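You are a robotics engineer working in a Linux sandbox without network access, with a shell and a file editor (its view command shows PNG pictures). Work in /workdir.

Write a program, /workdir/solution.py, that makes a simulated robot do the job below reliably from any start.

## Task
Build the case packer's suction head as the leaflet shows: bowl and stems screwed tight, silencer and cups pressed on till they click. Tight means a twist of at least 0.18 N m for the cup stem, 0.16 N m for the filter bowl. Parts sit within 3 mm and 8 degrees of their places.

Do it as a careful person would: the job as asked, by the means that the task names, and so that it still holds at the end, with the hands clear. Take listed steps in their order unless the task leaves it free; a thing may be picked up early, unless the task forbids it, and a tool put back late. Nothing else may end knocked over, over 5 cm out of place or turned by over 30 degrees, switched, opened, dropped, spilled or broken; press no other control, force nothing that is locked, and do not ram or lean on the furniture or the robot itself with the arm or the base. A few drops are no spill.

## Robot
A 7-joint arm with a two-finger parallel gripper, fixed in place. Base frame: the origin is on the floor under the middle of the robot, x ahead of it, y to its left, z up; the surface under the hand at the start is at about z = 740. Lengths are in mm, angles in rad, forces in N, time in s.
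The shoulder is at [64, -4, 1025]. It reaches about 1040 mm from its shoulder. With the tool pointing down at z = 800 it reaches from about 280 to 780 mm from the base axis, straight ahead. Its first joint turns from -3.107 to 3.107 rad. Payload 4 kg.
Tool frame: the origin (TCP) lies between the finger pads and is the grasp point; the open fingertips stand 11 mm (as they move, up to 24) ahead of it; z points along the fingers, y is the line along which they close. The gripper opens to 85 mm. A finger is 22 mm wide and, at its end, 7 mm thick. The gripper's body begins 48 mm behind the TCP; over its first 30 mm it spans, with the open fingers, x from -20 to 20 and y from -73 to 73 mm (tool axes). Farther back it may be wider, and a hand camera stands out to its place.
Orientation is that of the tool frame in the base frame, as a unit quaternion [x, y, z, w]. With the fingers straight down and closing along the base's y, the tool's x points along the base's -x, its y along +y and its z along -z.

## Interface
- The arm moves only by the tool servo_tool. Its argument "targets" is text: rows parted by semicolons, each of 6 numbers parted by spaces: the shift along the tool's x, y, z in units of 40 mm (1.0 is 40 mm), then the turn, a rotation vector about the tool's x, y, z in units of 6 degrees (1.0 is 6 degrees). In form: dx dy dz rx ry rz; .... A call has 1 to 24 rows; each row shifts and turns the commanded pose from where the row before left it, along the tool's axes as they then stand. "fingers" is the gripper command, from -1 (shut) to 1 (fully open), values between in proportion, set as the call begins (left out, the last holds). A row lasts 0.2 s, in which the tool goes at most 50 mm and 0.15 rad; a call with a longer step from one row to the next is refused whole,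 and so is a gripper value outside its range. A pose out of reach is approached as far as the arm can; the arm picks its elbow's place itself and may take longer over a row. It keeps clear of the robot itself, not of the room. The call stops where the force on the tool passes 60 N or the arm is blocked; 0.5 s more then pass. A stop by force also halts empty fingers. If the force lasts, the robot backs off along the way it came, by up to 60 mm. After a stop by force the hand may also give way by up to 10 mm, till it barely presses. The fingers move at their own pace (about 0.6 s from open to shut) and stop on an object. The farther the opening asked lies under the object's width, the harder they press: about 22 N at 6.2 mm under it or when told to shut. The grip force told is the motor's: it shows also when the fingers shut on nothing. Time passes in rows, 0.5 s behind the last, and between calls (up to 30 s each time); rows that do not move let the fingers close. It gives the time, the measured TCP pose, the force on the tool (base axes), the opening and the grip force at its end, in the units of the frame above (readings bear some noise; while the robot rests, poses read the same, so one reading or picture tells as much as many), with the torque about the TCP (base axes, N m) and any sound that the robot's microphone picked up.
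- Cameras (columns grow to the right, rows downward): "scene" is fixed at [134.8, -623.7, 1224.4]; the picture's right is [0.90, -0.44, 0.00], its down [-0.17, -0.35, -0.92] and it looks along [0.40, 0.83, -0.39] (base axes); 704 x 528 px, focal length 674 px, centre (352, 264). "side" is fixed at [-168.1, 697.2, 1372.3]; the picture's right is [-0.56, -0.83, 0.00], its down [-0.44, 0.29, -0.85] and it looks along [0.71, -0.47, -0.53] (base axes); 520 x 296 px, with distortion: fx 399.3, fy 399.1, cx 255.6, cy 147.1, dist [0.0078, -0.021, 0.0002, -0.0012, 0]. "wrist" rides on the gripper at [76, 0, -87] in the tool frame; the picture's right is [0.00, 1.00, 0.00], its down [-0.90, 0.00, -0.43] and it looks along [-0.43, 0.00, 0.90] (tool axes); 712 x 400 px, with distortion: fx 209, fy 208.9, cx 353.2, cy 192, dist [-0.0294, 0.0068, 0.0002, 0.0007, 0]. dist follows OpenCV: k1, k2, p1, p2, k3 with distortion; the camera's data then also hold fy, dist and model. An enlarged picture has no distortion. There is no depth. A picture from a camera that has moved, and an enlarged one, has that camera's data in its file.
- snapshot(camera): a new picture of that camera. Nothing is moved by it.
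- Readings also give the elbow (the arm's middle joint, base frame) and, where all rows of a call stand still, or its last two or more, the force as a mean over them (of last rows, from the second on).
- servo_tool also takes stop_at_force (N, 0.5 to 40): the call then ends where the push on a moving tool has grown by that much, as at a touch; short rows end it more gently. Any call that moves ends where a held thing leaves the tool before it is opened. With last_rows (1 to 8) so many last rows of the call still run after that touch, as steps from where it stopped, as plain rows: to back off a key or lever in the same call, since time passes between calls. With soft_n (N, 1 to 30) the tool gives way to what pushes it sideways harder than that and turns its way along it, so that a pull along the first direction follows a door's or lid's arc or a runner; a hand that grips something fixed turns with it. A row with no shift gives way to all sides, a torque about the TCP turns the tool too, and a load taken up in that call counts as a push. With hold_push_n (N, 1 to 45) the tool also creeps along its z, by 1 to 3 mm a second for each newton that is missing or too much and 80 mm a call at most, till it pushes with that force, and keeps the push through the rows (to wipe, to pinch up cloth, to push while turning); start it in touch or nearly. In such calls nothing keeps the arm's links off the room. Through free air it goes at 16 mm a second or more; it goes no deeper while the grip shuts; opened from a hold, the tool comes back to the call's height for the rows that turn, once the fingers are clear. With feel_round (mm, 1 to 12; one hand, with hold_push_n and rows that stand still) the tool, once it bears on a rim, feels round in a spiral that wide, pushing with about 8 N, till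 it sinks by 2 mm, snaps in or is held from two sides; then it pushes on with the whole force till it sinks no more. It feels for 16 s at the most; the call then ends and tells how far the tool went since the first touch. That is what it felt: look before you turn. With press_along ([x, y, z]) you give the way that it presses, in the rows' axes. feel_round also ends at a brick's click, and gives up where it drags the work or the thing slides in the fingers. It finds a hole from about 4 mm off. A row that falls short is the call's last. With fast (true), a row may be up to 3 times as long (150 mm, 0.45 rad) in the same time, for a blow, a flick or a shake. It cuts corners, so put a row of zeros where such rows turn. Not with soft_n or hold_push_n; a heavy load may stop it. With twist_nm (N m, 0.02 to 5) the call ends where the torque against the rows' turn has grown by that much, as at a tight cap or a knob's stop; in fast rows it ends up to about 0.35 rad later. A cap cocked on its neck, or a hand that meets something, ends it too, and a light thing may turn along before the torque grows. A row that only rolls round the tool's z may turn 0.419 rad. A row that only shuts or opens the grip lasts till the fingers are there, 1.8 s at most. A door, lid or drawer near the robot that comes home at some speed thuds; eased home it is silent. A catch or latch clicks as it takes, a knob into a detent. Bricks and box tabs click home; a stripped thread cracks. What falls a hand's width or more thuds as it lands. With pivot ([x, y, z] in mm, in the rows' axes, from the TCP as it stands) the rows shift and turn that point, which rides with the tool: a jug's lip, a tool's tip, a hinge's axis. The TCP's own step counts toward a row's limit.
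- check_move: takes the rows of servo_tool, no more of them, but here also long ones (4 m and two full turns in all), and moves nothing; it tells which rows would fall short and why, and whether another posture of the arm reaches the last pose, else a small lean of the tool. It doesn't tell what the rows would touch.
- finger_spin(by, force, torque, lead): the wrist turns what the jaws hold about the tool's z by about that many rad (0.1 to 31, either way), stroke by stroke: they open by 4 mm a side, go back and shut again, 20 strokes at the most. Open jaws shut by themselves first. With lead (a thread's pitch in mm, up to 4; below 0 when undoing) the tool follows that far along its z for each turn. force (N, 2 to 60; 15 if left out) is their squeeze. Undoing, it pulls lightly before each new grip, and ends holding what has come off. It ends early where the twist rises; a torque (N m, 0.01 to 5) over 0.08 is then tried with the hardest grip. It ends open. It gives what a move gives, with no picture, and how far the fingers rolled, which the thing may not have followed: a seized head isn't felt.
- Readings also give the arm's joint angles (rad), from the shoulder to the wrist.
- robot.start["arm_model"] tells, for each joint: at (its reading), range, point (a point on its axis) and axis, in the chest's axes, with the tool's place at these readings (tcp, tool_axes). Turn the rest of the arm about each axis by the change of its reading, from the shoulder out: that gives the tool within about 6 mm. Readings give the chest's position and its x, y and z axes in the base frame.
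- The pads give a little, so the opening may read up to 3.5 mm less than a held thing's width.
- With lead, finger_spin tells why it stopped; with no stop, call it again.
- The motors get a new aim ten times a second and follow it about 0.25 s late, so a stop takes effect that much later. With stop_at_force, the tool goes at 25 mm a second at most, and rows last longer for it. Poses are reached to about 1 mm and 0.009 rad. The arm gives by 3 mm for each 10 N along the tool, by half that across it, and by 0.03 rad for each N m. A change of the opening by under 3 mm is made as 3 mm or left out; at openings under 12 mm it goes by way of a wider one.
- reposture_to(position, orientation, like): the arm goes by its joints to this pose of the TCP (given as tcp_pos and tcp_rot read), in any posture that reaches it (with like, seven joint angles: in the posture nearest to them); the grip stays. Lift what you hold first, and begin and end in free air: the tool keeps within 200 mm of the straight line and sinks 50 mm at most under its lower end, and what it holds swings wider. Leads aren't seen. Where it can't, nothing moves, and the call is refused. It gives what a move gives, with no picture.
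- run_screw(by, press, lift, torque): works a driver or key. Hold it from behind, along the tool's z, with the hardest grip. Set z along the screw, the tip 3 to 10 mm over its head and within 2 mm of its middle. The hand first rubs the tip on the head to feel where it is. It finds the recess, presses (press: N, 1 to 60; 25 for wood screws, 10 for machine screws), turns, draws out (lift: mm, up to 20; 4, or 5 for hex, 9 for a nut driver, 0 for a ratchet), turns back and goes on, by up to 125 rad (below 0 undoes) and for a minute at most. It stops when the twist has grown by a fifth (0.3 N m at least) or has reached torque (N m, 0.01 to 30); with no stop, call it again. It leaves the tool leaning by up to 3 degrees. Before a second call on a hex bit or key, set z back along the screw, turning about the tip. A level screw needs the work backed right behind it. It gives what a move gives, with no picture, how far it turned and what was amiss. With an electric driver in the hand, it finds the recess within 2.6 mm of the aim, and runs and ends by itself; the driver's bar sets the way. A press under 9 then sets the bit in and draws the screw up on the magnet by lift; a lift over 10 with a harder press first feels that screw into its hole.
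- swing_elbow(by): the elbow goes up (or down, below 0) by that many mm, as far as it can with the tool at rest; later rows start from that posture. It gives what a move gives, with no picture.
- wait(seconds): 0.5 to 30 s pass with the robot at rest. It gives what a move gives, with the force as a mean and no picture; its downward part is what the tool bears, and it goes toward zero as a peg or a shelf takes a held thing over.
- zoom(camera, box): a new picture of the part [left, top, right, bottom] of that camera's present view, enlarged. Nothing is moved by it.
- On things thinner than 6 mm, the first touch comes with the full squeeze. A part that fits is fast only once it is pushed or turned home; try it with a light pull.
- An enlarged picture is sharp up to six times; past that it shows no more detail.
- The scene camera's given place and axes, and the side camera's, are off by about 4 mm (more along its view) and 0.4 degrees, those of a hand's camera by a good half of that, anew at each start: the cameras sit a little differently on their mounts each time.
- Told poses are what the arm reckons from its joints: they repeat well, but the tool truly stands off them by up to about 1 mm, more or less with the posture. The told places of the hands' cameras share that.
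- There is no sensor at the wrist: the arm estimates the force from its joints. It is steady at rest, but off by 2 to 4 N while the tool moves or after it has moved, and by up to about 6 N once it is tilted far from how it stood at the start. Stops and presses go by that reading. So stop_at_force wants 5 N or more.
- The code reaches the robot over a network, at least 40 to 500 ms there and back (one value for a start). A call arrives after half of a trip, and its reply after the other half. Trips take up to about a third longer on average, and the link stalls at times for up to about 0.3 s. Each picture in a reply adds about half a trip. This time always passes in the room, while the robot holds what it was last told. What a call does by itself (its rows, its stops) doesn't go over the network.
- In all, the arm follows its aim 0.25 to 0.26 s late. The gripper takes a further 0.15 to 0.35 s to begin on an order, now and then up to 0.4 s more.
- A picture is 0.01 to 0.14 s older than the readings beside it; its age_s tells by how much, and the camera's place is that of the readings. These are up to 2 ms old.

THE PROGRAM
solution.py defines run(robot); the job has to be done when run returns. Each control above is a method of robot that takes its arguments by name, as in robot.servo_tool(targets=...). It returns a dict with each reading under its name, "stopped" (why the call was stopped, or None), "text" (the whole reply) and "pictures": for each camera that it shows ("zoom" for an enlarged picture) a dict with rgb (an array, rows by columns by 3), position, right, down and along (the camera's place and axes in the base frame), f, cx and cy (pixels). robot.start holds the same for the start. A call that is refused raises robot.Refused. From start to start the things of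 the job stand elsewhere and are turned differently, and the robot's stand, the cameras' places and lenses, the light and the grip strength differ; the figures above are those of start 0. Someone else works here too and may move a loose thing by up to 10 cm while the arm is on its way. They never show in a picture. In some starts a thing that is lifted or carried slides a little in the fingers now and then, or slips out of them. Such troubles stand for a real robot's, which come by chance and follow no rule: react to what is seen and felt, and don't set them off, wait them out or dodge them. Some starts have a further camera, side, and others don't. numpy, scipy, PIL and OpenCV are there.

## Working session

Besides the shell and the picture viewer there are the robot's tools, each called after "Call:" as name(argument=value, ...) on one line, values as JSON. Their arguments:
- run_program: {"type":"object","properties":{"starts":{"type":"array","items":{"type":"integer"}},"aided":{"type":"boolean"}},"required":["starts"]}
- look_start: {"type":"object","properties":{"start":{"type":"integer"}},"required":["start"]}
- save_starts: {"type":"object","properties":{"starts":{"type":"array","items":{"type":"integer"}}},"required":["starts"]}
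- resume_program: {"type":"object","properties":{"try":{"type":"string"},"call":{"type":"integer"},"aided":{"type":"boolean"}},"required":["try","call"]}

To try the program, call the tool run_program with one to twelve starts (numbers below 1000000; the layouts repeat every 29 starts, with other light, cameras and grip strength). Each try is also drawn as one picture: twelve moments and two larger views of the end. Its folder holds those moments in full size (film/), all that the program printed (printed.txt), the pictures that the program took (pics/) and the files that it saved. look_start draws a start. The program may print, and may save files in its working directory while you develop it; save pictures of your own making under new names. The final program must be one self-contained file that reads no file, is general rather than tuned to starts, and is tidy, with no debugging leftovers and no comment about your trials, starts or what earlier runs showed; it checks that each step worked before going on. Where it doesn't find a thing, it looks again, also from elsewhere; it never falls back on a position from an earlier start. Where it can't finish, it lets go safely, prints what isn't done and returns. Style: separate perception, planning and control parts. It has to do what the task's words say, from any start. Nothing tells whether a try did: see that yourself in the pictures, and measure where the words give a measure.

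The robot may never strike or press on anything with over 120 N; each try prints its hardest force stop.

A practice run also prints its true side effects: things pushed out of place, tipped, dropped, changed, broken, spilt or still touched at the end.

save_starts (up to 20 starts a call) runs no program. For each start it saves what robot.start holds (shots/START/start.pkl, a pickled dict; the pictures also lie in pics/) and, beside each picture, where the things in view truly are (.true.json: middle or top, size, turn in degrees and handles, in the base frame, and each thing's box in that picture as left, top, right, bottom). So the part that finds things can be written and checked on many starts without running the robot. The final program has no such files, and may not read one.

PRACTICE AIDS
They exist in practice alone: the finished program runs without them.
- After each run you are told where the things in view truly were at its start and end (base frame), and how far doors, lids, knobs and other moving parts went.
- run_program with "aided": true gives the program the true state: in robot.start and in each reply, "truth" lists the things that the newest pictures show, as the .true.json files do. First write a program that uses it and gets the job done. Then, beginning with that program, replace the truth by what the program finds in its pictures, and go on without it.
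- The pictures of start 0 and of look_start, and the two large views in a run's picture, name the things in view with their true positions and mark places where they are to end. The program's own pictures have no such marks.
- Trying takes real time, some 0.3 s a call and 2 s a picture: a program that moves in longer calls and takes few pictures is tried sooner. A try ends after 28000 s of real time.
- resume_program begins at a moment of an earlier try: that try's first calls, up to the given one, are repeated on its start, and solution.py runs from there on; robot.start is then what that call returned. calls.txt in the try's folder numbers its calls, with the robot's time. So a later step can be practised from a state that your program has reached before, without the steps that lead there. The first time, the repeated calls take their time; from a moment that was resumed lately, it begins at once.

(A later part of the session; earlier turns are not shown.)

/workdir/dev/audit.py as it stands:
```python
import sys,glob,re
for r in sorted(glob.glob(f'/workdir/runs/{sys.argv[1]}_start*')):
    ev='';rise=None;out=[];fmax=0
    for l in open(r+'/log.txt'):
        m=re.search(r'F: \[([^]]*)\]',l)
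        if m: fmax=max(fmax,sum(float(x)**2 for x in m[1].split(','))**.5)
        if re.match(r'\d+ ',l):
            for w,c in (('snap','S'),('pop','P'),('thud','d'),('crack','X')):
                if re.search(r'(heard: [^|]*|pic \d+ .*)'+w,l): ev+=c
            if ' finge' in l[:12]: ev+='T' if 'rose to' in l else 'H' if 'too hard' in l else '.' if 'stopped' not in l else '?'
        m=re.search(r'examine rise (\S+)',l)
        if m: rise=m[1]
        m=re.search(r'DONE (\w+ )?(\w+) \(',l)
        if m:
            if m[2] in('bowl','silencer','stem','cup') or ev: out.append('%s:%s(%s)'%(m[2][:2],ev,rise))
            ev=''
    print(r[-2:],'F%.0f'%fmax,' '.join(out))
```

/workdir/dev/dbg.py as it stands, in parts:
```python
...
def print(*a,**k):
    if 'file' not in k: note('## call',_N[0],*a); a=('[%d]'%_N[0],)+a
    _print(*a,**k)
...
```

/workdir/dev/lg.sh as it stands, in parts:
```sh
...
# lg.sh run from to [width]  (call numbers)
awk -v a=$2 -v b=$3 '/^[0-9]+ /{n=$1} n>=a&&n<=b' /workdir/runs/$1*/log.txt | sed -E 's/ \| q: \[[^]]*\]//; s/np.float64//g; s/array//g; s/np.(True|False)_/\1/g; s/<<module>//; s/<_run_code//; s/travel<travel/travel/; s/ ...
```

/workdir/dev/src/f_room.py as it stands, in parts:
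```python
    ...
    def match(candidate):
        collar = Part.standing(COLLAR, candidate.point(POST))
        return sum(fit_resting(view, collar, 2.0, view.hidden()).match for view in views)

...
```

Call:
run_program(starts=[60,62,61,45,69,70,71,72,73,74,76,77])

```text
start 60: the program ran to its end; ended at 1855 s after 532 calls; force stops 0; side effects: none; picture: runs/031_start60/film.png
truly, at the start (base frame, mm): spacer ring middle [557.0, 237.0, 744.0], turned -97.0 degrees; dust strainer middle [564.0, 38.0, 749.0], turned -167.0 degrees; spacer ring middle [756.0, 79.0, 744.0], turned -18.0 degrees; dust strainer middle [511.0, -274.0, 749.0], turned -4.0 degrees; spacer ring middle [600.0, 384.0, 744.0], turned 129.0 degrees; dust strainer middle [719.0, -299.0, 749.0], turned -117.0 degrees; spacer ring middle [496.0, -95.0, 744.0], turned 110.0 degrees; dust strainer middle [518.0, -134.0, 749.0], turned -113.0 degrees; filter element middle [537.0, -49.0, 758.0], turned -89.0 degrees; cup stem middle [604.0, 124.0, 752.0], turned 18.0 degrees; suction cup middle [793.0, -405.0, 759.0], turned -106.0 degrees; cup stem middle [679.0, 163.0, 752.0], turned -31.0 degrees; suction cup middle [414.0, -464.0, 759.0], turned 80.0 degrees; cup stem middle [493.0, -30.0, 752.0], turned -174.0 degrees; suction cup middle [524.0, -350.0, 759.0], turned -101.0 degrees; cup stem middle [727.0, 283.0, 752.0], turned 27.0 degrees
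truly, at the end (base frame, mm): spacer ring middle [689.0, -12.0, 792.0], turned -79.0 degrees; dust strainer middle [602.0, -188.0, 847.0], turned 80.0 degrees; spacer ring middle [689.0, -188.0, 792.0], turned -73.0 degrees; dust strainer middle [603.0, -13.0, 847.0], turned 27.0 degrees; spacer ring middle [602.0, -189.0, 792.0], turned 134.0 degrees; dust strainer middle [688.0, -188.0, 847.0], turned -110.0 degrees; spacer ring middle [602.0, -12.0, 792.0], turned 92.0 degrees; dust strainer middle [688.0, -12.0, 847.0], turned -112.0 degrees; filter element middle [645.0, -73.0, 806.0], turned -90.0 degrees; cup stem middle [602.0, -188.0, 821.0], turned -119.0 degrees; suction cup middle [688.0, -188.0, 852.0], turned -89.0 degrees; cup stem middle [688.0, -12.0, 821.0], turned 75.0 degrees; suction cup middle [602.0, -188.0, 852.0], turned 114.0 degrees; cup stem middle [602.0, -12.0, 821.0], turned 106.0 degrees; suction cup middle [688.0, -12.0, 852.0], turned -72.0 degrees; cup stem middle [688.0, -188.0, 821.0], turned 6.0 degrees
[186] Setback: the part slipped in the fingers.
[323] Setback: the part slipped in the fingers.
[532] The suction head is built.
real 1399 s, cpu 76 s

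start 62: the program ran to its end; ended at 1754 s after 625 calls; force stops 0; side effects: none; picture: runs/031_start62/film.png
truly, at the start (base frame, mm): spacer ring middle [439.0, 97.0, 744.0], turned 149.0 degrees; dust strainer middle [750.0, -331.0, 749.0], turned 155.0 degrees; dust strainer middle [690.0, -323.0, 749.0], turned -108.0 degrees; spacer ring middle [460.0, 379.0, 744.0], turned -75.0 degrees; dust strainer middle [520.0, -333.0, 749.0], turned -138.0 degrees; spacer ring middle [621.0, 262.0, 744.0], turned 162.0 degrees; dust strainer middle [419.0, -84.0, 749.0], turned 11.0 degrees; filter element middle [668.0, 365.0, 758.0], turned 78.0 degrees; cup stem middle [632.0, 529.0, 752.0], turned -82.0 degrees; suction cup middle [443.0, -29.0, 759.0], turned -174.0 degrees; cup stem middle [325.0, 163.0, 752.0], turned -89.0 degrees; suction cup middle [460.0, -470.0, 759.0], turned -62.0 degrees; cup stem middle [679.0, 152.0, 752.0], turned -127.0 degrees; suction cup middle [506.0, 2.0, 759.0], turned 107.0 degrees; cup stem middle [688.0, 303.0, 752.0], turned 160.0 degrees; suction cup middle [694.0, -253.0, 759.0], turned -176.0 degrees
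truly, at the end (base frame, mm): spacer ring middle [553.0, 87.0, 792.0], turned 85.0 degrees; dust strainer middle [553.0, -88.0, 847.0], turned 170.0 degrees; spacer ring middle [639.0, -89.0, 792.0], turned 87.0 degrees; dust strainer middle [638.0, 88.0, 847.0], turned -73.0 degrees; spacer ring middle [553.0, -88.0, 792.0], turned -68.0 degrees; dust strainer middle [553.0, 88.0, 847.0], turned -92.0 degrees; spacer ring middle [638.0, 88.0, 792.0], turned -169.0 degrees; dust strainer middle [638.0, -88.0, 847.0], turned 16.0 degrees; filter element middle [596.0, 27.0, 806.0], turned 20.0 degrees; cup stem middle [638.0, 88.0, 821.0], turned 172.0 degrees; suction cup middle [638.0, 88.0, 852.0], turned -162.0 degrees; cup stem middle [552.0, -88.0, 821.0], turned -112.0 degrees; suction cup middle [638.0, -88.0, 852.0], turned -60.0 degrees; cup stem middle [552.0, 88.0, 821.0], turned -177.0 degrees; suction cup middle [552.0, -88.0, 852.0], turned 97.0 degrees; cup stem middle [638.0, -88.0, 821.0], turned 72.0 degrees
[204] Setback: the part slipped in the fingers.
[216] Setback: the part slipped in the fingers.
[244] Setback: the part slipped in the fingers.
[509] Setback: the part slipped in the fingers.
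[625] The suction head is built.
real 1367 s, cpu 93 s

start 61: the program ran to its end; ended at 1917 s after 535 calls; force stops 0; side effects: none; picture: runs/031_start61/film.png
truly, at the start (base frame, mm): spacer ring middle [560.0, 184.0, 744.0], turned 118.0 degrees; dust strainer middle [696.0, -231.0, 749.0], turned 4.0 degrees; spacer ring middle [407.0, -47.0, 744.0], turned -175.0 degrees; dust strainer middle [507.0, -512.0, 749.0], turned -95.0 degrees; spacer ring middle [726.0, 228.0, 744.0], turned -32.0 degrees; dust strainer middle [687.0, -63.0, 749.0], turned -37.0 degrees; spacer ring middle [620.0, 9.0, 744.0], turned 120.0 degrees; dust strainer middle [738.0, -261.0, 749.0], turned -4.0 degrees; filter element middle [791.0, 80.0, 758.0], turned 81.0 degrees; cup stem middle [732.0, -78.0, 752.0], turned 2.0 degrees; suction cup middle [499.0, -270.0, 759.0], turned -22.0 degrees; cup stem middle [576.0, 85.0, 752.0], turned 150.0 degrees; suction cup middle [570.0, -412.0, 759.0], turned -32.0 degrees; cup stem middle [476.0, 148.0, 752.0], turned -54.0 degrees; suction cup middle [429.0, -354.0, 759.0], turned 156.0 degrees; cup stem middle [389.0, 91.0, 752.0], turned -83.0 degrees
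truly, at the end (base frame, mm): spacer ring middle [552.0, -288.0, 792.0], turned 149.0 degrees; dust strainer middle [551.0, -112.0, 847.0], turned 12.0 degrees; spacer ring middle [638.0, -111.0, 792.0], turned -120.0 degrees; dust strainer middle [552.0, -289.0, 847.0], turned -77.0 degrees; spacer ring middle [639.0, -288.0, 792.0], turned -93.0 degrees; dust strainer middle [638.0, -112.0, 847.0], turned -57.0 degrees; spacer ring middle [552.0, -113.0, 792.0], turned 76.0 degrees; dust strainer middle [638.0, -288.0, 847.0], turned -10.0 degrees; filter element middle [595.0, -173.0, 806.0], turned 55.0 degrees; cup stem middle [638.0, -288.0, 821.0], turned 57.0 degrees; suction cup middle [638.0, -288.0, 852.0], turned -47.0 degrees; cup stem middle [552.0, -112.0, 821.0], turned 67.0 degrees; suction cup middle [552.0, -112.0, 852.0], turned -10.0 degrees; cup stem middle [552.0, -288.0, 821.0], turned -131.0 degrees; suction cup middle [638.0, -112.0, 852.0], turned -171.0 degrees; cup stem middle [638.0, -112.0, 821.0], turned -100.0 degrees
[535] The suction head is built.
real 1449 s, cpu 77 s

start 45: the program ran to its end; ended at 1553 s after 507 calls; force stops 0; side effects: none; picture: runs/031_start45/film.png
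truly, at the start (base frame, mm): spacer ring middle [514.0, 263.0, 744.0], turned 9.0 degrees; dust strainer middle [518.0, -204.0, 749.0], turned -130.0 degrees; spacer ring middle [613.0, 318.0, 744.0], turned 56.0 degrees; dust strainer middle [522.0, -447.0, 749.0], turned 153.0 degrees; spacer ring middle [657.0, 77.0, 744.0], turned 20.0 degrees; dust strainer middle [552.0, -336.0, 749.0], turned 24.0 degrees; spacer ring middle [648.0, 237.0, 744.0], turned -19.0 degrees; dust strainer middle [542.0, -570.0, 749.0], turned -64.0 degrees; filter element middle [549.0, 176.0, 758.0], turned -3.0 degrees; cup stem middle [426.0, -115.0, 752.0], turned 83.0 degrees; suction cup middle [572.0, -460.0, 759.0], turned 66.0 degrees; cup stem middle [794.0, 141.0, 752.0], turned 94.0 degrees; suction cup middle [366.0, -412.0, 759.0], turned 8.0 degrees; cup stem middle [682.0, -16.0, 752.0], turned -58.0 degrees; suction cup middle [416.0, -182.0, 759.0], turned 34.0 degrees; cup stem middle [531.0, 34.0, 752.0], turned 79.0 degrees
truly, at the end (base frame, mm): spacer ring middle [551.0, -238.0, 792.0], turned 28.0 degrees; dust strainer middle [638.0, -239.0, 847.0], turned -159.0 degrees; spacer ring middle [638.0, -238.0, 792.0], turned -18.0 degrees; dust strainer middle [638.0, -62.0, 847.0], turned -169.0 degrees; spacer ring middle [552.0, -62.0, 792.0], turned -40.0 degrees; dust strainer middle [552.0, -63.0, 847.0], turned 56.0 degrees; spacer ring middle [638.0, -61.0, 792.0], turned 15.0 degrees; dust strainer middle [553.0, -238.0, 847.0], turned -39.0 degrees; filter element middle [596.0, -122.0, 806.0], turned -36.0 degrees; cup stem middle [638.0, -62.0, 821.0], turned 89.0 degrees; suction cup middle [552.0, -238.0, 852.0], turned 82.0 degrees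; cup stem middle [638.0, -238.0, 821.0], turned 58.0 degrees; suction cup middle [638.0, -62.0, 852.0], turned 56.0 degrees; cup stem middle [552.0, -238.0, 821.0], turned -126.0 degrees; suction cup middle [552.0, -62.0, 852.0], turned 58.0 degrees; cup stem middle [552.0, -62.0, 821.0], turned 74.0 degrees
[454] Setback: the part slipped in the fingers.
[507] The suction head is built.
real 1202 s, cpu 72 s

start 69: the program ran to its end; ended at 1585 s after 513 calls; force stops 0; side effects: none; picture: runs/031_start69/film.png
truly, at the start (base frame, mm): spacer ring middle [481.0, 2.0, 744.0], turned -74.0 degrees; dust strainer middle [416.0, 0.0, 749.0], turned 45.0 degrees; spacer ring middle [510.0, 75.0, 744.0], turned 108.0 degrees; dust strainer middle [492.0, -172.0, 749.0], turned 14.0 degrees; spacer ring middle [570.0, 311.0, 744.0], turned -82.0 degrees; dust strainer middle [418.0, -431.0, 749.0], turned -121.0 degrees; spacer ring middle [616.0, 197.0, 744.0], turned 108.0 degrees; dust strainer middle [705.0, -55.0, 749.0], turned -60.0 degrees; filter element middle [592.0, 436.0, 758.0], turned -52.0 degrees; cup stem middle [436.0, 351.0, 752.0], turned 87.0 degrees; suction cup middle [782.0, -283.0, 759.0], turned -179.0 degrees; cup stem middle [404.0, 87.0, 752.0], turned 17.0 degrees; suction cup middle [507.0, -329.0, 759.0], turned -33.0 degrees; cup stem middle [649.0, 260.0, 752.0], turned 51.0 degrees; suction cup middle [615.0, -221.0, 759.0], turned 90.0 degrees; cup stem middle [508.0, 296.0, 752.0], turned 10.0 degrees
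truly, at the end (base frame, mm): spacer ring middle [553.0, 87.0, 792.0], turned -110.0 degrees; dust strainer middle [638.0, 88.0, 847.0], turned 53.0 degrees; spacer ring middle [639.0, -88.0, 792.0], turned 54.0 degrees; dust strainer middle [552.0, -88.0, 847.0], turned 26.0 degrees; spacer ring middle [552.0, -88.0, 792.0], turned -62.0 degrees; dust strainer middle [638.0, -88.0, 847.0], turned -64.0 degrees; spacer ring middle [639.0, 88.0, 792.0], turned 116.0 degrees; dust strainer middle [552.0, 88.0, 847.0], turned -45.0 degrees; filter element middle [596.0, 27.0, 806.0], turned -88.0 degrees; cup stem middle [638.0, 88.0, 821.0], turned 91.0 degrees; suction cup middle [638.0, -88.0, 852.0], turned -163.0 degrees; cup stem middle [552.0, 88.0, 821.0], turned 77.0 degrees; suction cup middle [552.0, -88.0, 852.0], turned -11.0 degrees; cup stem middle [638.0, -88.0, 821.0], turned 67.0 degrees; suction cup middle [638.0, 88.0, 852.0], turned 116.0 degrees; cup stem middle [552.0, -88.0, 821.0], turned 85.0 degrees
[196] Setback: the part slipped in the fingers.
[513] The suction head is built.
real 1249 s, cpu 64 s

start 70: the program ran to its end; ended at 1437 s after 490 calls; force stops 0; side effects: none; picture: runs/031_start70/film.png
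truly, at the start (base frame, mm): spacer ring middle [718.0, -45.0, 744.0], turned -8.0 degrees; dust strainer middle [717.0, -409.0, 749.0], turned -8.0 degrees; spacer ring middle [538.0, 338.0, 744.0], turned 91.0 degrees; dust strainer middle [588.0, -264.0, 749.0], turned 28.0 degrees; spacer ring middle [554.0, 151.0, 744.0], turned 58.0 degrees; dust strainer middle [704.0, -242.0, 749.0], turned -92.0 degrees; spacer ring middle [476.0, 70.0, 744.0], turned -108.0 degrees; dust strainer middle [711.0, -193.0, 749.0], turned 10.0 degrees; filter element middle [652.0, 244.0, 758.0], turned -75.0 degrees; cup stem middle [486.0, 201.0, 752.0], turned 148.0 degrees; suction cup middle [526.0, -324.0, 759.0], turned -142.0 degrees; cup stem middle [684.0, 362.0, 752.0], turned 100.0 degrees; suction cup middle [769.0, -274.0, 759.0], turned 77.0 degrees; cup stem middle [419.0, 68.0, 752.0], turned 27.0 degrees; suction cup middle [497.0, -467.0, 759.0], turned 115.0 degrees; cup stem middle [691.0, 91.0, 752.0], turned -69.0 degrees
truly, at the end (base frame, mm): spacer ring middle [552.0, -137.0, 792.0], turned 9.0 degrees; dust strainer middle [638.0, -138.0, 847.0], turned 10.0 degrees; spacer ring middle [637.0, -138.0, 792.0], turned 13.0 degrees; dust strainer middle [551.0, 38.0, 847.0], turned 59.0 degrees; spacer ring middle [638.0, 37.0, 792.0], turned 87.0 degrees; dust strainer middle [552.0, -139.0, 847.0], turned -87.0 degrees; spacer ring middle [552.0, 38.0, 792.0], turned -173.0 degrees; dust strainer middle [639.0, 38.0, 847.0], turned 45.0 degrees; filter element middle [596.0, -22.0, 806.0], turned -100.0 degrees; cup stem middle [552.0, 38.0, 821.0], turned 69.0 degrees; suction cup middle [638.0, 38.0, 852.0], turned -104.0 degrees; cup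 stem middle [638.0, -138.0, 821.0], turned 64.0 degrees; suction cup middle [638.0, -138.0, 852.0], turned 92.0 degrees; cup stem middle [638.0, 38.0, 821.0], turned 82.0 degrees; suction cup middle [552.0, -138.0, 852.0], turned 147.0 degrees; cup stem middle [552.0, -138.0, 821.0], turned -120.0 degrees
[490] The suction head is built.
real 1139 s, cpu 64 s

start 71: the program ran to its end; ended at 1444 s after 525 calls; force stops 0; side effects: none; picture: runs/031_start71/film.png
truly, at the start (base frame, mm): spacer ring middle [499.0, 41.0, 744.0], turned -31.0 degrees; dust strainer middle [549.0, -135.0, 749.0], turned -69.0 degrees; spacer ring middle [430.0, 3.0, 744.0], turned 11.0 degrees; dust strainer middle [574.0, -199.0, 749.0], turned -133.0 degrees; spacer ring middle [722.0, 266.0, 744.0], turned -132.0 degrees; dust strainer middle [567.0, -77.0, 749.0], turned 36.0 degrees; spacer ring middle [837.0, 268.0, 744.0], turned -109.0 degrees; dust strainer middle [680.0, -200.0, 749.0], turned -40.0 degrees; filter element middle [735.0, -56.0, 758.0], turned -91.0 degrees; cup stem middle [686.0, 370.0, 752.0], turned -120.0 degrees; suction cup middle [487.0, -193.0, 759.0], turned -70.0 degrees; cup stem middle [747.0, 206.0, 752.0], turned 119.0 degrees; suction cup middle [735.0, -393.0, 759.0], turned 152.0 degrees; cup stem middle [743.0, 68.0, 752.0], turned -74.0 degrees; suction cup middle [426.0, -273.0, 759.0], turned 157.0 degrees; cup stem middle [611.0, 385.0, 752.0], turned 176.0 degrees
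truly, at the end (base frame, mm): spacer ring middle [602.0, 88.0, 792.0], turned -87.0 degrees; dust strainer middle [603.0, -88.0, 847.0], turned -78.0 degrees; spacer ring middle [688.0, 89.0, 792.0], turned 54.0 degrees; dust strainer middle [689.0, 88.0, 847.0], turned -104.0 degrees; spacer ring middle [603.0, -88.0, 792.0], turned -103.0 degrees; dust strainer middle [688.0, -87.0, 847.0], turned 20.0 degrees; spacer ring middle [688.0, -89.0, 792.0], turned 178.0 degrees; dust strainer middle [602.0, 89.0, 847.0], turned -14.0 degrees; filter element middle [646.0, 28.0, 806.0], turned -83.0 degrees; cup stem middle [602.0, 88.0, 821.0], turned -105.0 degrees; suction cup middle [602.0, 88.0, 852.0], turned -35.0 degrees; cup stem middle [688.0, 88.0, 821.0], turned 102.0 degrees; suction cup middle [688.0, -88.0, 852.0], turned 173.0 degrees; cup stem middle [688.0, -88.0, 821.0], turned -108.0 degrees; suction cup middle [688.0, 88.0, 852.0], turned -156.0 degrees; cup stem middle [602.0, -88.0, 821.0], turned 73.0 degrees
[525] The suction head is built.
real 1194 s, cpu 72 s

start 72: the program ran to its end; ended at 1573 s after 570 calls; force stops 0; side effects: none; picture: runs/031_start72/film.png
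truly, at the start (base frame, mm): spacer ring middle [546.0, 220.0, 744.0], turned 13.0 degrees; dust strainer middle [695.0, 45.0, 749.0], turned -60.0 degrees; spacer ring middle [717.0, 231.0, 744.0], turned 65.0 degrees; dust strainer middle [660.0, -264.0, 749.0], turned -97.0 degrees; spacer ring middle [616.0, 353.0, 744.0], turned 45.0 degrees; dust strainer middle [662.0, 168.0, 749.0], turned 132.0 degrees; spacer ring middle [491.0, 108.0, 744.0], turned -65.0 degrees; dust strainer middle [617.0, -169.0, 749.0], turned 115.0 degrees; filter element middle [460.0, -42.0, 758.0], turned 165.0 degrees; cup stem middle [439.0, 344.0, 752.0], turned 37.0 degrees; suction cup middle [685.0, -192.0, 759.0], turned 149.0 degrees; cup stem middle [639.0, 249.0, 752.0], turned -147.0 degrees; suction cup middle [392.0, -103.0, 759.0], turned 39.0 degrees; cup stem middle [643.0, 411.0, 752.0], turned -177.0 degrees; suction cup middle [655.0, -496.0, 759.0], turned -9.0 degrees; cup stem middle [691.0, 100.0, 752.0], turned 158.0 degrees
truly, at the end (base frame, mm): spacer ring middle [637.0, -88.0, 792.0], turned -66.0 degrees; dust strainer middle [552.0, 88.0, 847.0], turned -53.0 degrees; spacer ring middle [552.0, -88.0, 792.0], turned 95.0 degrees; dust strainer middle [551.0, -88.0, 847.0], turned -83.0 degrees; spacer ring middle [638.0, 89.0, 792.0], turned 66.0 degrees; dust strainer middle [638.0, 88.0, 847.0], turned 125.0 degrees; spacer ring middle [552.0, 88.0, 792.0], turned -130.0 degrees; dust strainer middle [638.0, -88.0, 847.0], turned 153.0 degrees; filter element middle [596.0, 28.0, 806.0], turned 164.0 degrees; cup stem middle [638.0, 88.0, 821.0], turned 90.0 degrees; suction cup middle [552.0, 88.0, 852.0], turned 177.0 degrees; cup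 stem middle [552.0, 88.0, 821.0], turned 73.0 degrees; suction cup middle [638.0, 88.0, 852.0], turned -46.0 degrees; cup stem middle [552.0, -88.0, 821.0], turned 71.0 degrees; suction cup middle [638.0, -88.0, 853.0], turned 27.0 degrees; cup stem middle [638.0, -88.0, 821.0], turned 78.0 degrees
[461] Setback: the part slipped in the fingers.
[570] The suction head is built.
real 1245 s, cpu 90 s

start 73: the program ran to its end; ended at 1523 s after 506 calls; force stops 0; side effects: none; picture: runs/031_start73/film.png
truly, at the start (base frame, mm): spacer ring middle [458.0, -183.0, 744.0], turned 112.0 degrees; dust strainer middle [523.0, -427.0, 749.0], turned 102.0 degrees; spacer ring middle [457.0, -59.0, 744.0], turned 106.0 degrees; dust strainer middle [650.0, -418.0, 749.0], turned -36.0 degrees; spacer ring middle [520.0, 219.0, 744.0], turned -77.0 degrees; dust strainer middle [617.0, -328.0, 749.0], turned -93.0 degrees; spacer ring middle [694.0, -133.0, 744.0], turned 31.0 degrees; dust strainer middle [653.0, -505.0, 749.0], turned 142.0 degrees; filter element middle [616.0, 35.0, 758.0], turned 23.0 degrees; cup stem middle [635.0, 105.0, 752.0], turned -90.0 degrees; suction cup middle [552.0, -348.0, 759.0], turned -120.0 degrees; cup stem middle [449.0, 114.0, 752.0], turned 87.0 degrees; suction cup middle [485.0, -361.0, 759.0], turned -65.0 degrees; cup stem middle [479.0, 278.0, 752.0], turned -74.0 degrees; suction cup middle [542.0, -603.0, 759.0], turned -117.0 degrees; cup stem middle [690.0, -5.0, 752.0], turned -146.0 degrees
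truly, at the end (base frame, mm): spacer ring middle [553.0, -63.0, 792.0], turned 85.0 degrees; dust strainer middle [638.0, -62.0, 847.0], turned 139.0 degrees; spacer ring middle [638.0, -62.0, 792.0], turned 168.0 degrees; dust strainer middle [552.0, -239.0, 847.0], turned -27.0 degrees; spacer ring middle [639.0, -238.0, 792.0], turned -157.0 degrees; dust strainer middle [553.0, -62.0, 847.0], turned -70.0 degrees; spacer ring middle [553.0, -238.0, 792.0], turned 77.0 degrees; dust strainer middle [638.0, -238.0, 847.0], turned 161.0 degrees; filter element middle [595.0, -122.0, 806.0], turned 6.0 degrees; cup stem middle [552.0, -62.0, 821.0], turned -79.0 degrees; suction cup middle [552.0, -62.0, 852.0], turned -92.0 degrees; cup stem middle [638.0, -62.0, 821.0], turned 86.0 degrees; suction cup middle [638.0, -62.0, 852.0], turned -31.0 degrees; cup stem middle [638.0, -238.0, 821.0], turned -122.0 degrees; suction cup middle [638.0, -238.0, 852.0], turned -93.0 degrees; cup stem middle [552.0, -238.0, 821.0], turned -128.0 degrees
[506] The suction head is built.
real 1157 s, cpu 64 s

start 74: the program ran to its end; ended at 1640 s after 600 calls; force stops 0; side effects: none; picture: runs/031_start74/film.png
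truly, at the start (base frame, mm): spacer ring middle [514.0, 263.0, 744.0], turned 9.0 degrees; dust strainer middle [518.0, -204.0, 749.0], turned -130.0 degrees; spacer ring middle [613.0, 318.0, 744.0], turned 56.0 degrees; dust strainer middle [522.0, -447.0, 749.0], turned 153.0 degrees; spacer ring middle [657.0, 77.0, 744.0], turned 20.0 degrees; dust strainer middle [552.0, -336.0, 749.0], turned 24.0 degrees; spacer ring middle [648.0, 237.0, 744.0], turned -19.0 degrees; dust strainer middle [542.0, -570.0, 749.0], turned -64.0 degrees; filter element middle [549.0, 176.0, 758.0], turned -3.0 degrees; cup stem middle [426.0, -115.0, 752.0], turned 83.0 degrees; suction cup middle [572.0, -460.0, 759.0], turned 66.0 degrees; cup stem middle [794.0, 141.0, 752.0], turned 94.0 degrees; suction cup middle [366.0, -412.0, 759.0], turned 8.0 degrees; cup stem middle [682.0, -16.0, 752.0], turned -58.0 degrees; suction cup middle [416.0, -182.0, 759.0], turned 34.0 degrees; cup stem middle [531.0, 34.0, 752.0], turned 79.0 degrees
truly, at the end (base frame, mm): spacer ring middle [551.0, -239.0, 792.0], turned 27.0 degrees; dust strainer middle [637.0, -238.0, 847.0], turned -159.0 degrees; spacer ring middle [638.0, -237.0, 792.0], turned -26.0 degrees; dust strainer middle [638.0, -62.0, 847.0], turned -169.0 degrees; spacer ring middle [552.0, -62.0, 792.0], turned -39.0 degrees; dust strainer middle [551.0, -62.0, 847.0], turned 54.0 degrees; spacer ring middle [638.0, -61.0, 792.0], turned 14.0 degrees; dust strainer middle [552.0, -238.0, 847.0], turned -39.0 degrees; filter element middle [595.0, -122.0, 806.0], turned -36.0 degrees; cup stem middle [638.0, -62.0, 821.0], turned 87.0 degrees; suction cup middle [552.0, -238.0, 852.0], turned 82.0 degrees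; cup stem middle [638.0, -238.0, 821.0], turned 94.0 degrees; suction cup middle [638.0, -62.0, 852.0], turned 56.0 degrees; cup stem middle [552.0, -238.0, 821.0], turned -127.0 degrees; suction cup middle [552.0, -62.0, 852.0], turned 59.0 degrees; cup stem middle [552.0, -62.0, 821.0], turned 73.0 degrees
[332] Setback: the part slipped in the fingers.
[344] Setback: the part slipped in the fingers.
[358] Setback: the part slipped in the fingers.
[519] Setback: the part slipped in the fingers.
[600] The suction head is built.
real 1308 s, cpu 84 s

start 76: the program ran to its end; ended at 1733 s after 605 calls; force stops 0; side effects: none; picture: runs/031_start76/film.png
truly, at the start (base frame, mm): spacer ring middle [736.0, -101.0, 744.0], turned 123.0 degrees; dust strainer middle [546.0, -620.0, 749.0], turned -165.0 degrees; dust strainer middle [495.0, -202.0, 749.0], turned -4.0 degrees; spacer ring middle [776.0, 154.0, 744.0], turned -68.0 degrees; dust strainer middle [819.0, -475.0, 749.0], turned 28.0 degrees; spacer ring middle [693.0, 124.0, 744.0], turned 100.0 degrees; dust strainer middle [420.0, -541.0, 749.0], turned 158.0 degrees; filter element middle [588.0, 3.0, 758.0], turned 78.0 degrees; cup stem middle [673.0, 45.0, 752.0], turned -21.0 degrees; suction cup middle [438.0, -683.0, 759.0], turned 102.0 degrees; cup stem middle [575.0, 284.0, 752.0], turned 146.0 degrees; suction cup middle [670.0, -399.0, 759.0], turned 101.0 degrees; cup stem middle [417.0, 7.0, 752.0], turned 17.0 degrees; suction cup middle [354.0, -458.0, 759.0], turned -140.0 degrees; cup stem middle [606.0, 175.0, 752.0], turned -85.0 degrees; suction cup middle [500.0, -450.0, 759.0], turned 169.0 degrees
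truly, at the end (base frame, mm): spacer ring middle [551.0, -112.0, 792.0], turned 89.0 degrees; dust strainer middle [552.0, -288.0, 847.0], turned -143.0 degrees; spacer ring middle [638.0, -288.0, 792.0], turned -142.0 degrees; dust strainer middle [552.0, -112.0, 847.0], turned -8.0 degrees; spacer ring middle [552.0, -289.0, 792.0], turned 38.0 degrees; dust strainer middle [638.0, -288.0, 847.0], turned 65.0 degrees; spacer ring middle [638.0, -112.0, 792.0], turned 139.0 degrees; dust strainer middle [638.0, -113.0, 847.0], turned -157.0 degrees; filter element middle [595.0, -173.0, 806.0], turned 71.0 degrees; cup stem middle [552.0, -288.0, 821.0], turned -134.0 degrees; suction cup middle [638.0, -288.0, 852.0], turned 137.0 degrees; cup stem middle [638.0, -288.0, 821.0], turned -127.0 degrees; suction cup middle [552.0, -288.0, 852.0], turned 110.0 degrees; cup stem middle [638.0, -112.0, 821.0], turned 110.0 degrees; suction cup middle [638.0, -112.0, 852.0], turned -93.0 degrees; cup stem middle [552.0, -112.0, 821.0], turned -125.0 degrees
[186] Setback: the part slipped in the fingers.
[248] Setback: the part slipped in the fingers.
[260] Setback: the part slipped in the fingers.
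[367] Setback: the part slipped in the fingers.
[381] Setback: the part slipped in the fingers.
[605] The suction head is built.
real 1293 s, cpu 84 s

start 77: the program ran to its end; ended at 1564 s after 507 calls; force stops 0; side effects: none; picture: runs/031_start77/film.png
truly, at the start (base frame, mm): spacer ring middle [766.0, 25.0, 744.0], turned 111.0 degrees; dust strainer middle [423.0, -398.0, 749.0], turned -41.0 degrees; spacer ring middle [697.0, 235.0, 744.0], turned -66.0 degrees; dust strainer middle [552.0, -295.0, 749.0], turned -70.0 degrees; spacer ring middle [634.0, 229.0, 744.0], turned -156.0 degrees; dust strainer middle [549.0, 68.0, 749.0], turned -23.0 degrees; spacer ring middle [352.0, 294.0, 744.0], turned -86.0 degrees; dust strainer middle [544.0, -57.0, 749.0], turned 86.0 degrees; filter element middle [794.0, 121.0, 758.0], turned -45.0 degrees; cup stem middle [515.0, 438.0, 752.0], turned 80.0 degrees; suction cup middle [724.0, -325.0, 759.0], turned -155.0 degrees; cup stem middle [652.0, 149.0, 752.0], turned 153.0 degrees; suction cup middle [612.0, -320.0, 759.0], turned -111.0 degrees; cup stem middle [594.0, 293.0, 752.0], turned 82.0 degrees; suction cup middle [619.0, -398.0, 759.0], turned -21.0 degrees; cup stem middle [554.0, 135.0, 752.0], turned 170.0 degrees
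truly, at the end (base frame, mm): spacer ring middle [689.0, -138.0, 792.0], turned 65.0 degrees; dust strainer middle [602.0, -139.0, 847.0], turned -7.0 degrees; spacer ring middle [688.0, 37.0, 792.0], turned -27.0 degrees; dust strainer middle [689.0, 38.0, 847.0], turned -36.0 degrees; spacer ring middle [602.0, 38.0, 792.0], turned 140.0 degrees; dust strainer middle [689.0, -138.0, 847.0], turned -43.0 degrees; spacer ring middle [602.0, -139.0, 792.0], turned -87.0 degrees; dust strainer middle [602.0, 37.0, 847.0], turned 97.0 degrees; filter element middle [645.0, -23.0, 806.0], turned -58.0 degrees; cup stem middle [688.0, -138.0, 821.0], turned -14.0 degrees; suction cup middle [688.0, -138.0, 852.0], turned -143.0 degrees; cup stem middle [688.0, 38.0, 821.0], turned 111.0 degrees; suction cup middle [602.0, 38.0, 852.0], turned -75.0 degrees; cup stem middle [602.0, -138.0, 821.0], turned 63.0 degrees; suction cup middle [602.0, -138.0, 853.0], turned -8.0 degrees; cup stem middle [602.0, 38.0, 821.0], turned 97.0 degrees
[322] Setback: the part slipped in the fingers.
[507] The suction head is built.
real 1187 s, cpu 67 s
```

```bash
cd /workdir; rm -rf dev/src_bak7; cp -r dev/src dev/src_bak7; python3 dev/audit.py 031; grep -h -B2 -A1 "reposture" runs/031_start*/log.txt | grep -E "^[0-9]+ (repos|servo straighten)" | sed -E 's/\| F:.*\| w/ w/' | cut -c1-230; python3 - <<'E'
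import re,glob
# large forces / odd stops outside of pressing
for r in sorted(glob.glob('/workdir/runs/031_start*')):
    for l in open(r+'/log.txt'):
        m=re.search(r'F: \[([^]]*)\]',l)
        if m and re.match(r'\d+ servo (travel|take|let_go|confirm|straighten|withdraw|overview)',l):
            f=sum(float(x)**2 for x in m[1].split(','))**.5
            if f>9: print(r[-2:],l[:150])
E
```

```text
45 F12 bo:.T(0.1) si:S(-0.6) st:.T(-0.2) st:.T(0.0) st:.T(-0.0) st:.T(0.2) cu:S(0.1) cu:S(0.4) cu:S(0.5) cu:S(0.2)
60 F13 bo:.T(0.3) si:S(-0.2) st:.T(-0.0) st:.T(-0.1) st:..T(-0.3) st:d...T(-0.3) cu:S(-0.3) cu:S(-0.5) cu:S(-0.4) cu:S(0.2)
61 F12 bo:.T(-0.2) si:S(0.5) st:.T(-0.6) st:...T(-0.2) st:..T(0.2) st:..T(-0.3) cu:S(0.4) cu:S(-0.0) cu:S(0.1) cu:S(0.8)
62 F23 bo:.T(-0.4) si:S(0.6) st:.T(-0.5) st:.T(-0.3) st:.T(-0.4) st:.T(-0.3) cu:S(-0.1) cu:S(0.6) cu:dS(0.4) cu:S(0.4)
69 F12 bo:.T(-0.1) si:S(-0.0) st:.T(-0.4) st:..T(-0.1) st:..H(-0.5) st:..T(-0.6) cu:S(-0.5) cu:S(-0.1) cu:S(0.2) cu:S(-0.3)
70 F13 bo:.T(-0.3) si:S(-0.2) st:.T(-0.7) st:.T(-0.2) st:.T(-1.0) st:.T(-0.4) cu:S(-0.4) cu:S(1.1) cu:S(0.4) cu:S(-0.2)
71 F13 bo:.T(-0.3) si:S(-0.1) st:.T(-0.6) st:.T(-0.6) st:.T(-0.8) st:.T(-0.1) cu:S(1.4) cu:S(0.5) cu:S(0.3) cu:S(0.5)
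72 F22 bo:.T(-0.4) si:S(-0.2) st:..T(-0.4) st:.T(-0.6) st:.T(0.2) st:..T(-0.1) cu:S(-0.4) cu:dS(-0.1) cu:S(-0.6) cu:S(2.5)
73 F13 bo:.T(-0.4) si:S(0.1) st:.T(-0.6) st:.T(-0.3) st:.T(-0.7) st:.T(-0.4) cu:S(0.1) cu:S(0.1) cu:S(-0.0) cu:S(0.0)
74 F20 bo:.T(-0.2) si:S(0.3) st:.T(-0.3) st:..T(-0.3) st:..T(-0.6) st:d.T(0.2) cu:S(0.5) cu:S(0.2) cu:S(-0.3) cu:S(2.1)
76 F21 bo:.T(-0.5) si:S(-0.7) ri:d(-0.2) st:d.T(-0.5) st:.T(-0.3) st:.T(-0.9) st:.T(-0.1) cu:S(-0.2) cu:S(-0.3) cu:S(-0.4) cu:S(-0.2)
77 F12 bo:.T(-0.3) si:S(0.2) st:.T(-0.3) st:.T(0.0) st:.T(-0.8) st:.T(0.0) cu:S(0.3) cu:S(0.6) cu:S(3.0) cu:S(-0.0)
```

```bash
cd /workdir; grep -E "^[0-9]+ (repos|servo straighten)" runs/031_start*/log.txt | sed -E 's/\| F:.*\| w/ w/; s/runs.031_start//; s/.log.txt//' | cut -c1-200; for s in 77 72; do grep -B16 -E "examine rise (3.0|2.5)" runs/031_start$s/log.txt | sed -E 's/\| T: [^|]*//; s/\| q: [^|]*//' | cut -c1-200; done
```

```text
45:124 servo straighten<fetch {'n': 5} 316.7 | [493.5, -149.5, 959.7]  w: 26.8 | g: 0.0 | q: [0.309, 0.581, 1.026, 1.616, 2.625, -1.243, -2.662]
45:125 repos untwist<straighten<fetch {} 329.0 | [493.3, -149.9, 980.2]  w: 26.8 | g: 0.0 | q: [-0.314, 0.41, 0.031, 1.555, -0.016, 1.176, 0.016]
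60:24 repos untwist<overview<survey {} 51.1 | [535.3, 337.4, 980.2]  w: 85.0 | g: 0.1 | q: [0.614, 0.709, -0.002, 1.035, 0.002, 1.401, 0.003]
60:111 servo straighten<fetch {'n': 13} 333.0 | [350.4, -326.8, 960.9]  w: 30.1 | g: 0.1 | q: [-0.534, 0.4, 0.436, 1.674, 2.96, -1.11, -2.971]
60:112 repos untwist<straighten<fetch {} 353.6 | [350.2, -326.5, 980.0]  w: 30.1 | g: 0.1 | q: [-0.815, 0.363, 0.047, 1.628, -0.023, 1.152, 0.024]
61:135 servo straighten<fetch {'n': 12} 355.6 | [268.1, -401.7, 961.3]  w: 30.0 | g: 0.0 | q: [-0.833, 0.428, 0.375, 1.618, 2.979, -1.129, -2.993]
61:136 repos untwist<straighten<fetch {} 369.6 | [268.2, -401.6, 979.3]  w: 30.0 | g: 0.1 | q: [-1.077, 0.396, 0.028, 1.58, -0.012, 1.164, 0.016]
61:345 servo straighten<fetch {'n': 12} 1339.0 | [517.0, 39.6, 958.3]  w: 38.4 | g: 0.1 | q: [-0.634, 0.979, -1.557, 1.562, 0.974, 1.564, -0.841]
61:346 repos untwist<straighten<fetch {} 1344.0 | [517.0, 38.9, 980.1]  w: 38.4 | g: 0.1 | q: [0.072, 0.414, -0.014, 1.552, 0.005, 1.178, 0.002]
62:302 servo straighten<fetch {'n': 9} 906.0 | [462.0, 191.5, 959.6]  w: 38.0 | g: 0.0 | q: [1.148, 0.599, 1.134, 1.656, 2.576, -1.265, -2.597]
62:303 repos untwist<straighten<fetch {} 919.8 | [461.8, 191.2, 980.6]  w: 38.0 | g: 0.1 | q: [0.412, 0.382, -0.04, 1.599, 0.016, 1.159, -0.012]
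69:24 repos untwist<overview<survey {} 34.2 | [534.6, 337.2, 979.6]  w: 85.2 | g: 0.0 | q: [0.613, 0.702, -0.007, 1.052, 0.005, 1.382, 0.002]
69:280 servo straighten<fetch {'n': 5} 854.5 | [513.4, 69.0, 960.7]  w: 35.2 | g: 0.1 | q: [0.941, 0.946, 1.644, 1.62, 2.197, -1.6, -2.279]
69:281 repos untwist<straighten<fetch {} 868.2 | [513.5, 69.0, 979.9]  w: 35.2 | g: 0.1 | q: [0.143, 0.414, -0.007, 1.552, 0.003, 1.178, -0.003]
69:336 servo straighten<fetch {'n': 11} 1149.8 | [477.4, 190.2, 959.6]  w: 38.4 | g: 0.2 | q: [-0.154, 0.62, -0.948, 1.564, 0.515, 1.234, -0.45]
69:337 repos untwist<straighten<fetch {} 1152.9 | [477.7, 190.4, 979.7]  w: 38.4 | g: 0.1 | q: [0.419, 0.414, -0.009, 1.552, 0.003, 1.178, -0.003]
70:122 servo straighten<fetch {'n': 12} 304.7 | [352.9, -327.1, 960.0]  w: 29.7 | g: 0.0 | q: [-1.564, 0.731, -1.267, 1.63, 0.719, 1.328, -0.661]
70:123 repos untwist<straighten<fetch {} 308.9 | [352.7, -326.8, 980.2]  w: 29.7 | g: 0.0 | q: [-0.833, 0.37, 0.012, 1.616, -0.002, 1.159, 0.007]
72:24 repos untwist<overview<survey {} 35.4 | [536.6, 335.4, 979.8]  w: 85.3 | g: 0.1 | q: [0.62, 0.709, 0.014, 1.038, -0.005, 1.396, 0.009]
72:117 servo straighten<fetch {'n': 12} 269.6 | [420.2, -237.1, 960.2]  w: 29.6 | g: 0.0 | q: [-1.333, 0.757, -1.335, 1.655, 0.756, 1.353, -0.703]
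72:118 repos untwist<straighten<fetch {} 273.7 | [420.3, -236.7, 979.6]  w: 29.6 | g: 0.2 | q: [-0.599, 0.351, -0.017, 1.649, 0.005, 1.14, -0.002]
72:261 servo straighten<fetch {'n': 11} 675.3 | [457.9, 227.9, 959.7]  w: 38.4 | g: 0.1 | q: [-0.206, 0.972, -1.557, 1.567, 0.97, 1.557, -0.834]
72:262 repos untwist<straighten<fetch {} 679.9 | [457.5, 228.6, 980.1]  w: 38.4 | g: 0.1 | q: [0.506, 0.414, -0.016, 1.552, 0.003, 1.18, 0.002]
72:349 servo straighten<fetch {'n': 11} 1077.0 | [460.0, 226.8, 960.2]  w: 38.4 | g: 0.1 | q: [-0.208, 0.955, -1.529, 1.562, 0.951, 1.536, -0.812]
72:350 repos untwist<straighten<fetch {} 1081.6 | [460.3, 227.4, 980.0]  w: 38.4 | g: 0.0 | q: [0.503, 0.419, -0.016, 1.545, 0.009, 1.183, -0.003]
73:24 repos untwist<overview<survey {} 44.5 | [551.9, -312.4, 979.9]  w: 85.2 | g: 0.0 | q: [-0.576, 0.707, -0.012, 1.042, 0.003, 1.393, 0.003]
73:123 servo straighten<fetch {'n': 11} 326.7 | [330.0, -369.9, 959.7]  w: 29.6 | g: 0.1 | q: [-1.545, 0.625, -0.993, 1.58, 0.548, 1.23, -0.494]
73:124 repos untwist<straighten<fetch {} 330.2 | [330.0, -369.6, 980.0]  w: 29.6 | g: 0.0 | q: [-0.929, 0.408, 0.021, 1.557, -0.009, 1.176, 0.014]
73:249 servo straighten<fetch {'n': 5} 801.0 | [516.3, -48.8, 959.9]  w: 35.2 | g: 0.0 | q: [0.67, 0.787, 1.426, 1.621, 2.356, -1.428, -2.414]
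73:250 repos untwist<straighten<fetch {} 812.7 | [515.9, -48.7, 979.7]  w: 35.2 | g: 0.0 | q: [-0.106, 0.412, 0.003, 1.555, 0.0, 1.175, 0.002]
74:201 servo straighten<fetch {'n': 12} 425.3 | [503.0, 116.0, 959.4]  w: 38.3 | g: 0.1 | q: [-0.414, 0.716, -1.171, 1.574, 0.675, 1.304, -0.592]
74:202 repos untwist<straighten<fetch {} 429.1 | [502.9, 116.1, 980.5]  w: 38.3 | g: 0.0 | q: [0.246, 0.414, -0.009, 1.55, 0.003, 1.183, 0.002]
74:326 servo straighten<fetch {'n': 11} 1043.0 | [512.7, 78.0, 960.7]  w: 38.3 | g: 0.1 | q: [-0.553, 1.0, -1.593, 1.562, 0.998, 1.588, -0.843]
74:327 repos untwist<straighten<fetch {} 1047.9 | [512.2, 78.0, 980.0]  w: 38.3 | g: 0.0 | q: [0.169, 0.412, -0.002, 1.553, 0.003, 1.176, 0.0]
76:24 repos untwist<overview<survey {} 42.7 | [555.4, -307.0, 980.4]  w: 85.1 | g: 0.1 | q: [-0.564, 0.709, -0.016, 1.035, 0.01, 1.4, -0.002]
76:370 servo straighten<travel<look_from<look_around {'n': 8} 1159.5 | [498.0, 38.6, 959.9]  w: 84.7 | g: 0.1 | q: [0.002, 0.396, -0.119, 1.653, 0.052, 1.094, -0.044]
77:24 repos untwist<overview<survey {} 41.6 | [536.0, 336.7, 979.6]  w: 85.2 | g: 0.1 | q: [0.616, 0.707, 0.007, 1.04, -0.005, 1.393, 0.003]
77:135 servo straighten<fetch {'n': 13} 345.9 | [395.8, -268.0, 959.2]  w: 29.6 | g: 0.1 | q: [-1.429, 0.735, -1.312, 1.669, 0.737, 1.323, -0.682]
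77:136 repos untwist<straighten<fetch {} 350.2 | [396.2, -268.5, 979.7]  w: 29.6 | g: 0.1 | q: [-0.675, 0.351, 0.003, 1.648, -0.003, 1.143, 0.003]
457 servo travel<travel<align {'n': 12} 1470.8 | [603.3, -139.3, 961.7] | F: [-0.9, -1.5, -0.1] | w: 36.7 | g: 1.1 
458 zoom align pic 137 
   fit suction cup 2 at [ 602.47 -139.68  933.56] d_tool [ 0.38 -0.28 -0.  ] turn 0.0 match 0.91 seen 0.79
   fit suction cup 3 at [ 602.1  -139.6   932.93] d_tool [ 0.   -0.27  0.63] turn 0.1 match 0.90 seen 0.79
   measure_held True held [-0.15  0.23 28.5 ] [ 0.  0. -1.] (0.6s)
   fit cup stem 2 at [ 603.26 -139.87  821.  ] d_tool [ 1.85 -0.04 -0.01] turn 0.0 match 0.64 seen 0.69
   site_offset [ 1.8  -0.43  0.  ] (0.1s)
459 servo creep<lower {'stop_at_force': 8.0, 'n': 11} 1474.8 | [604.1, -139.7, 912.4] | F: [0.5, 0.1, 1.8] | w: 38.4 | g: 4.8 
460 servo lower<slip_on {'stop_at_force': 6.0, 'n': 20} 1479.6 | [603.8, -139.2, 882.6] | F: [0.6, 0.5, 3.5] | w: 39.3 | g: 9.2 
   lower foot 46.6 (6.1s)
461 servo grip<release<slip_on {'fingers': 0.01, 'n': 1} 1481.0 | [603.7, -139.2, 881.1] | F: [1.0, 0.1, 1.4] | w: 43.5 | g: 0.1 | heard: snap
462 wait wait<slip_on {'seconds': 1.0} 1482.8 | [603.8, -139.1, 881.3] | F: [1.1, 0.1, 1.4] | w: 43.5 | g: 0.1 
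463 servo travel<travel<revisit<finish {'fingers': 0.41, 'n': 4} 1484.5 | [601.9, -139.2, 940.9] | F: [-1.4, -0.1, 1.5] | w: 60.4 | g: 0.0 
464 zoom examine<revisit<finish pic 138 
   fit suction cup 2 at [ 603.26 -139.87  854.96] d_tool [0.   0.   9.19] turn 0.0 match 0.84 seen 1.00
   fit suction cup 3 at [ 602.79 -139.74  853.65] d_tool [-0.48 -0.    4.35] turn 1.4 match 0.93 seen 1.00
   examine rise 3.0 (1.5s)
   measure_held True held [ 0.54  0.16 27.2 ] [-0.  0. -1.] (1.5s)
561 servo travel<travel<align {'n': 9} 1557.9 | [636.1, -87.5, 959.2] | F: [-1.9, -0.1, -0.5] | w: 35.7 | g: 1.5 
562 zoom align pic 169 
   fit suction cup 2 at [636.46 -88.05 932.21] d_tool [ 0.06  0.08 -0.  ] turn 0.0 match 0.79 seen 0.78
   fit suction cup 3 at [636.4  -88.08 931.36] d_tool [-0.    0.12  0.86] turn 1.1 match 0.85 seen 0.78
   measure_held True held [ 0.6   0.21 27.2 ] [-0.  0. -1.] (0.3s)
   fit cup stem 2 at [636.94 -88.53 821.  ] d_tool [-0.04  0.39 -0.  ] turn 0.0 match 0.80 seen 0.69
   site_offset [-0.1  -0.38  0.  ] (0.2s)
563 servo creep<lower {'stop_at_force': 8.0, 'n': 10} 1561.1 | [637.5, -87.8, 911.0] | F: [0.4, -1.1, 0.6] | w: 37.2 | g: 3.7 
564 servo lower<slip_on {'stop_at_force': 6.0, 'n': 20} 1566.4 | [636.8, -88.2, 880.0] | F: [-0.2, -1.2, 4.0] | w: 38.0 | g: 6.2 
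   lower foot 45.3 (6.1s)
565 servo grip<release<slip_on {'fingers': 0.01, 'n': 1} 1567.5 | [636.2, -88.1, 878.8] | F: [0.6, -1.3, 1.5] | w: 42.8 | g: 0.0 | heard: snap
566 wait wait<slip_on {'seconds': 1.0} 1569.1 | [636.2, -88.1, 879.0] | F: [0.6, -1.3, 1.5] | w: 42.8 | g: 0.0 
567 servo travel<travel<revisit<finish {'fingers': 0.41, 'n': 4} 1570.5 | [637.3, -87.9, 941.1] | F: [0.3, -1.2, -0.1] | w: 60.9 | g: 0.0 
568 zoom examine<revisit<finish pic 170 
   fit suction cup 2 at [636.93 -88.59 854.47] d_tool [0.02 0.06 9.68] turn 0.0 match 0.97 seen 1.00
   examine rise 2.5 (1.2s)
```

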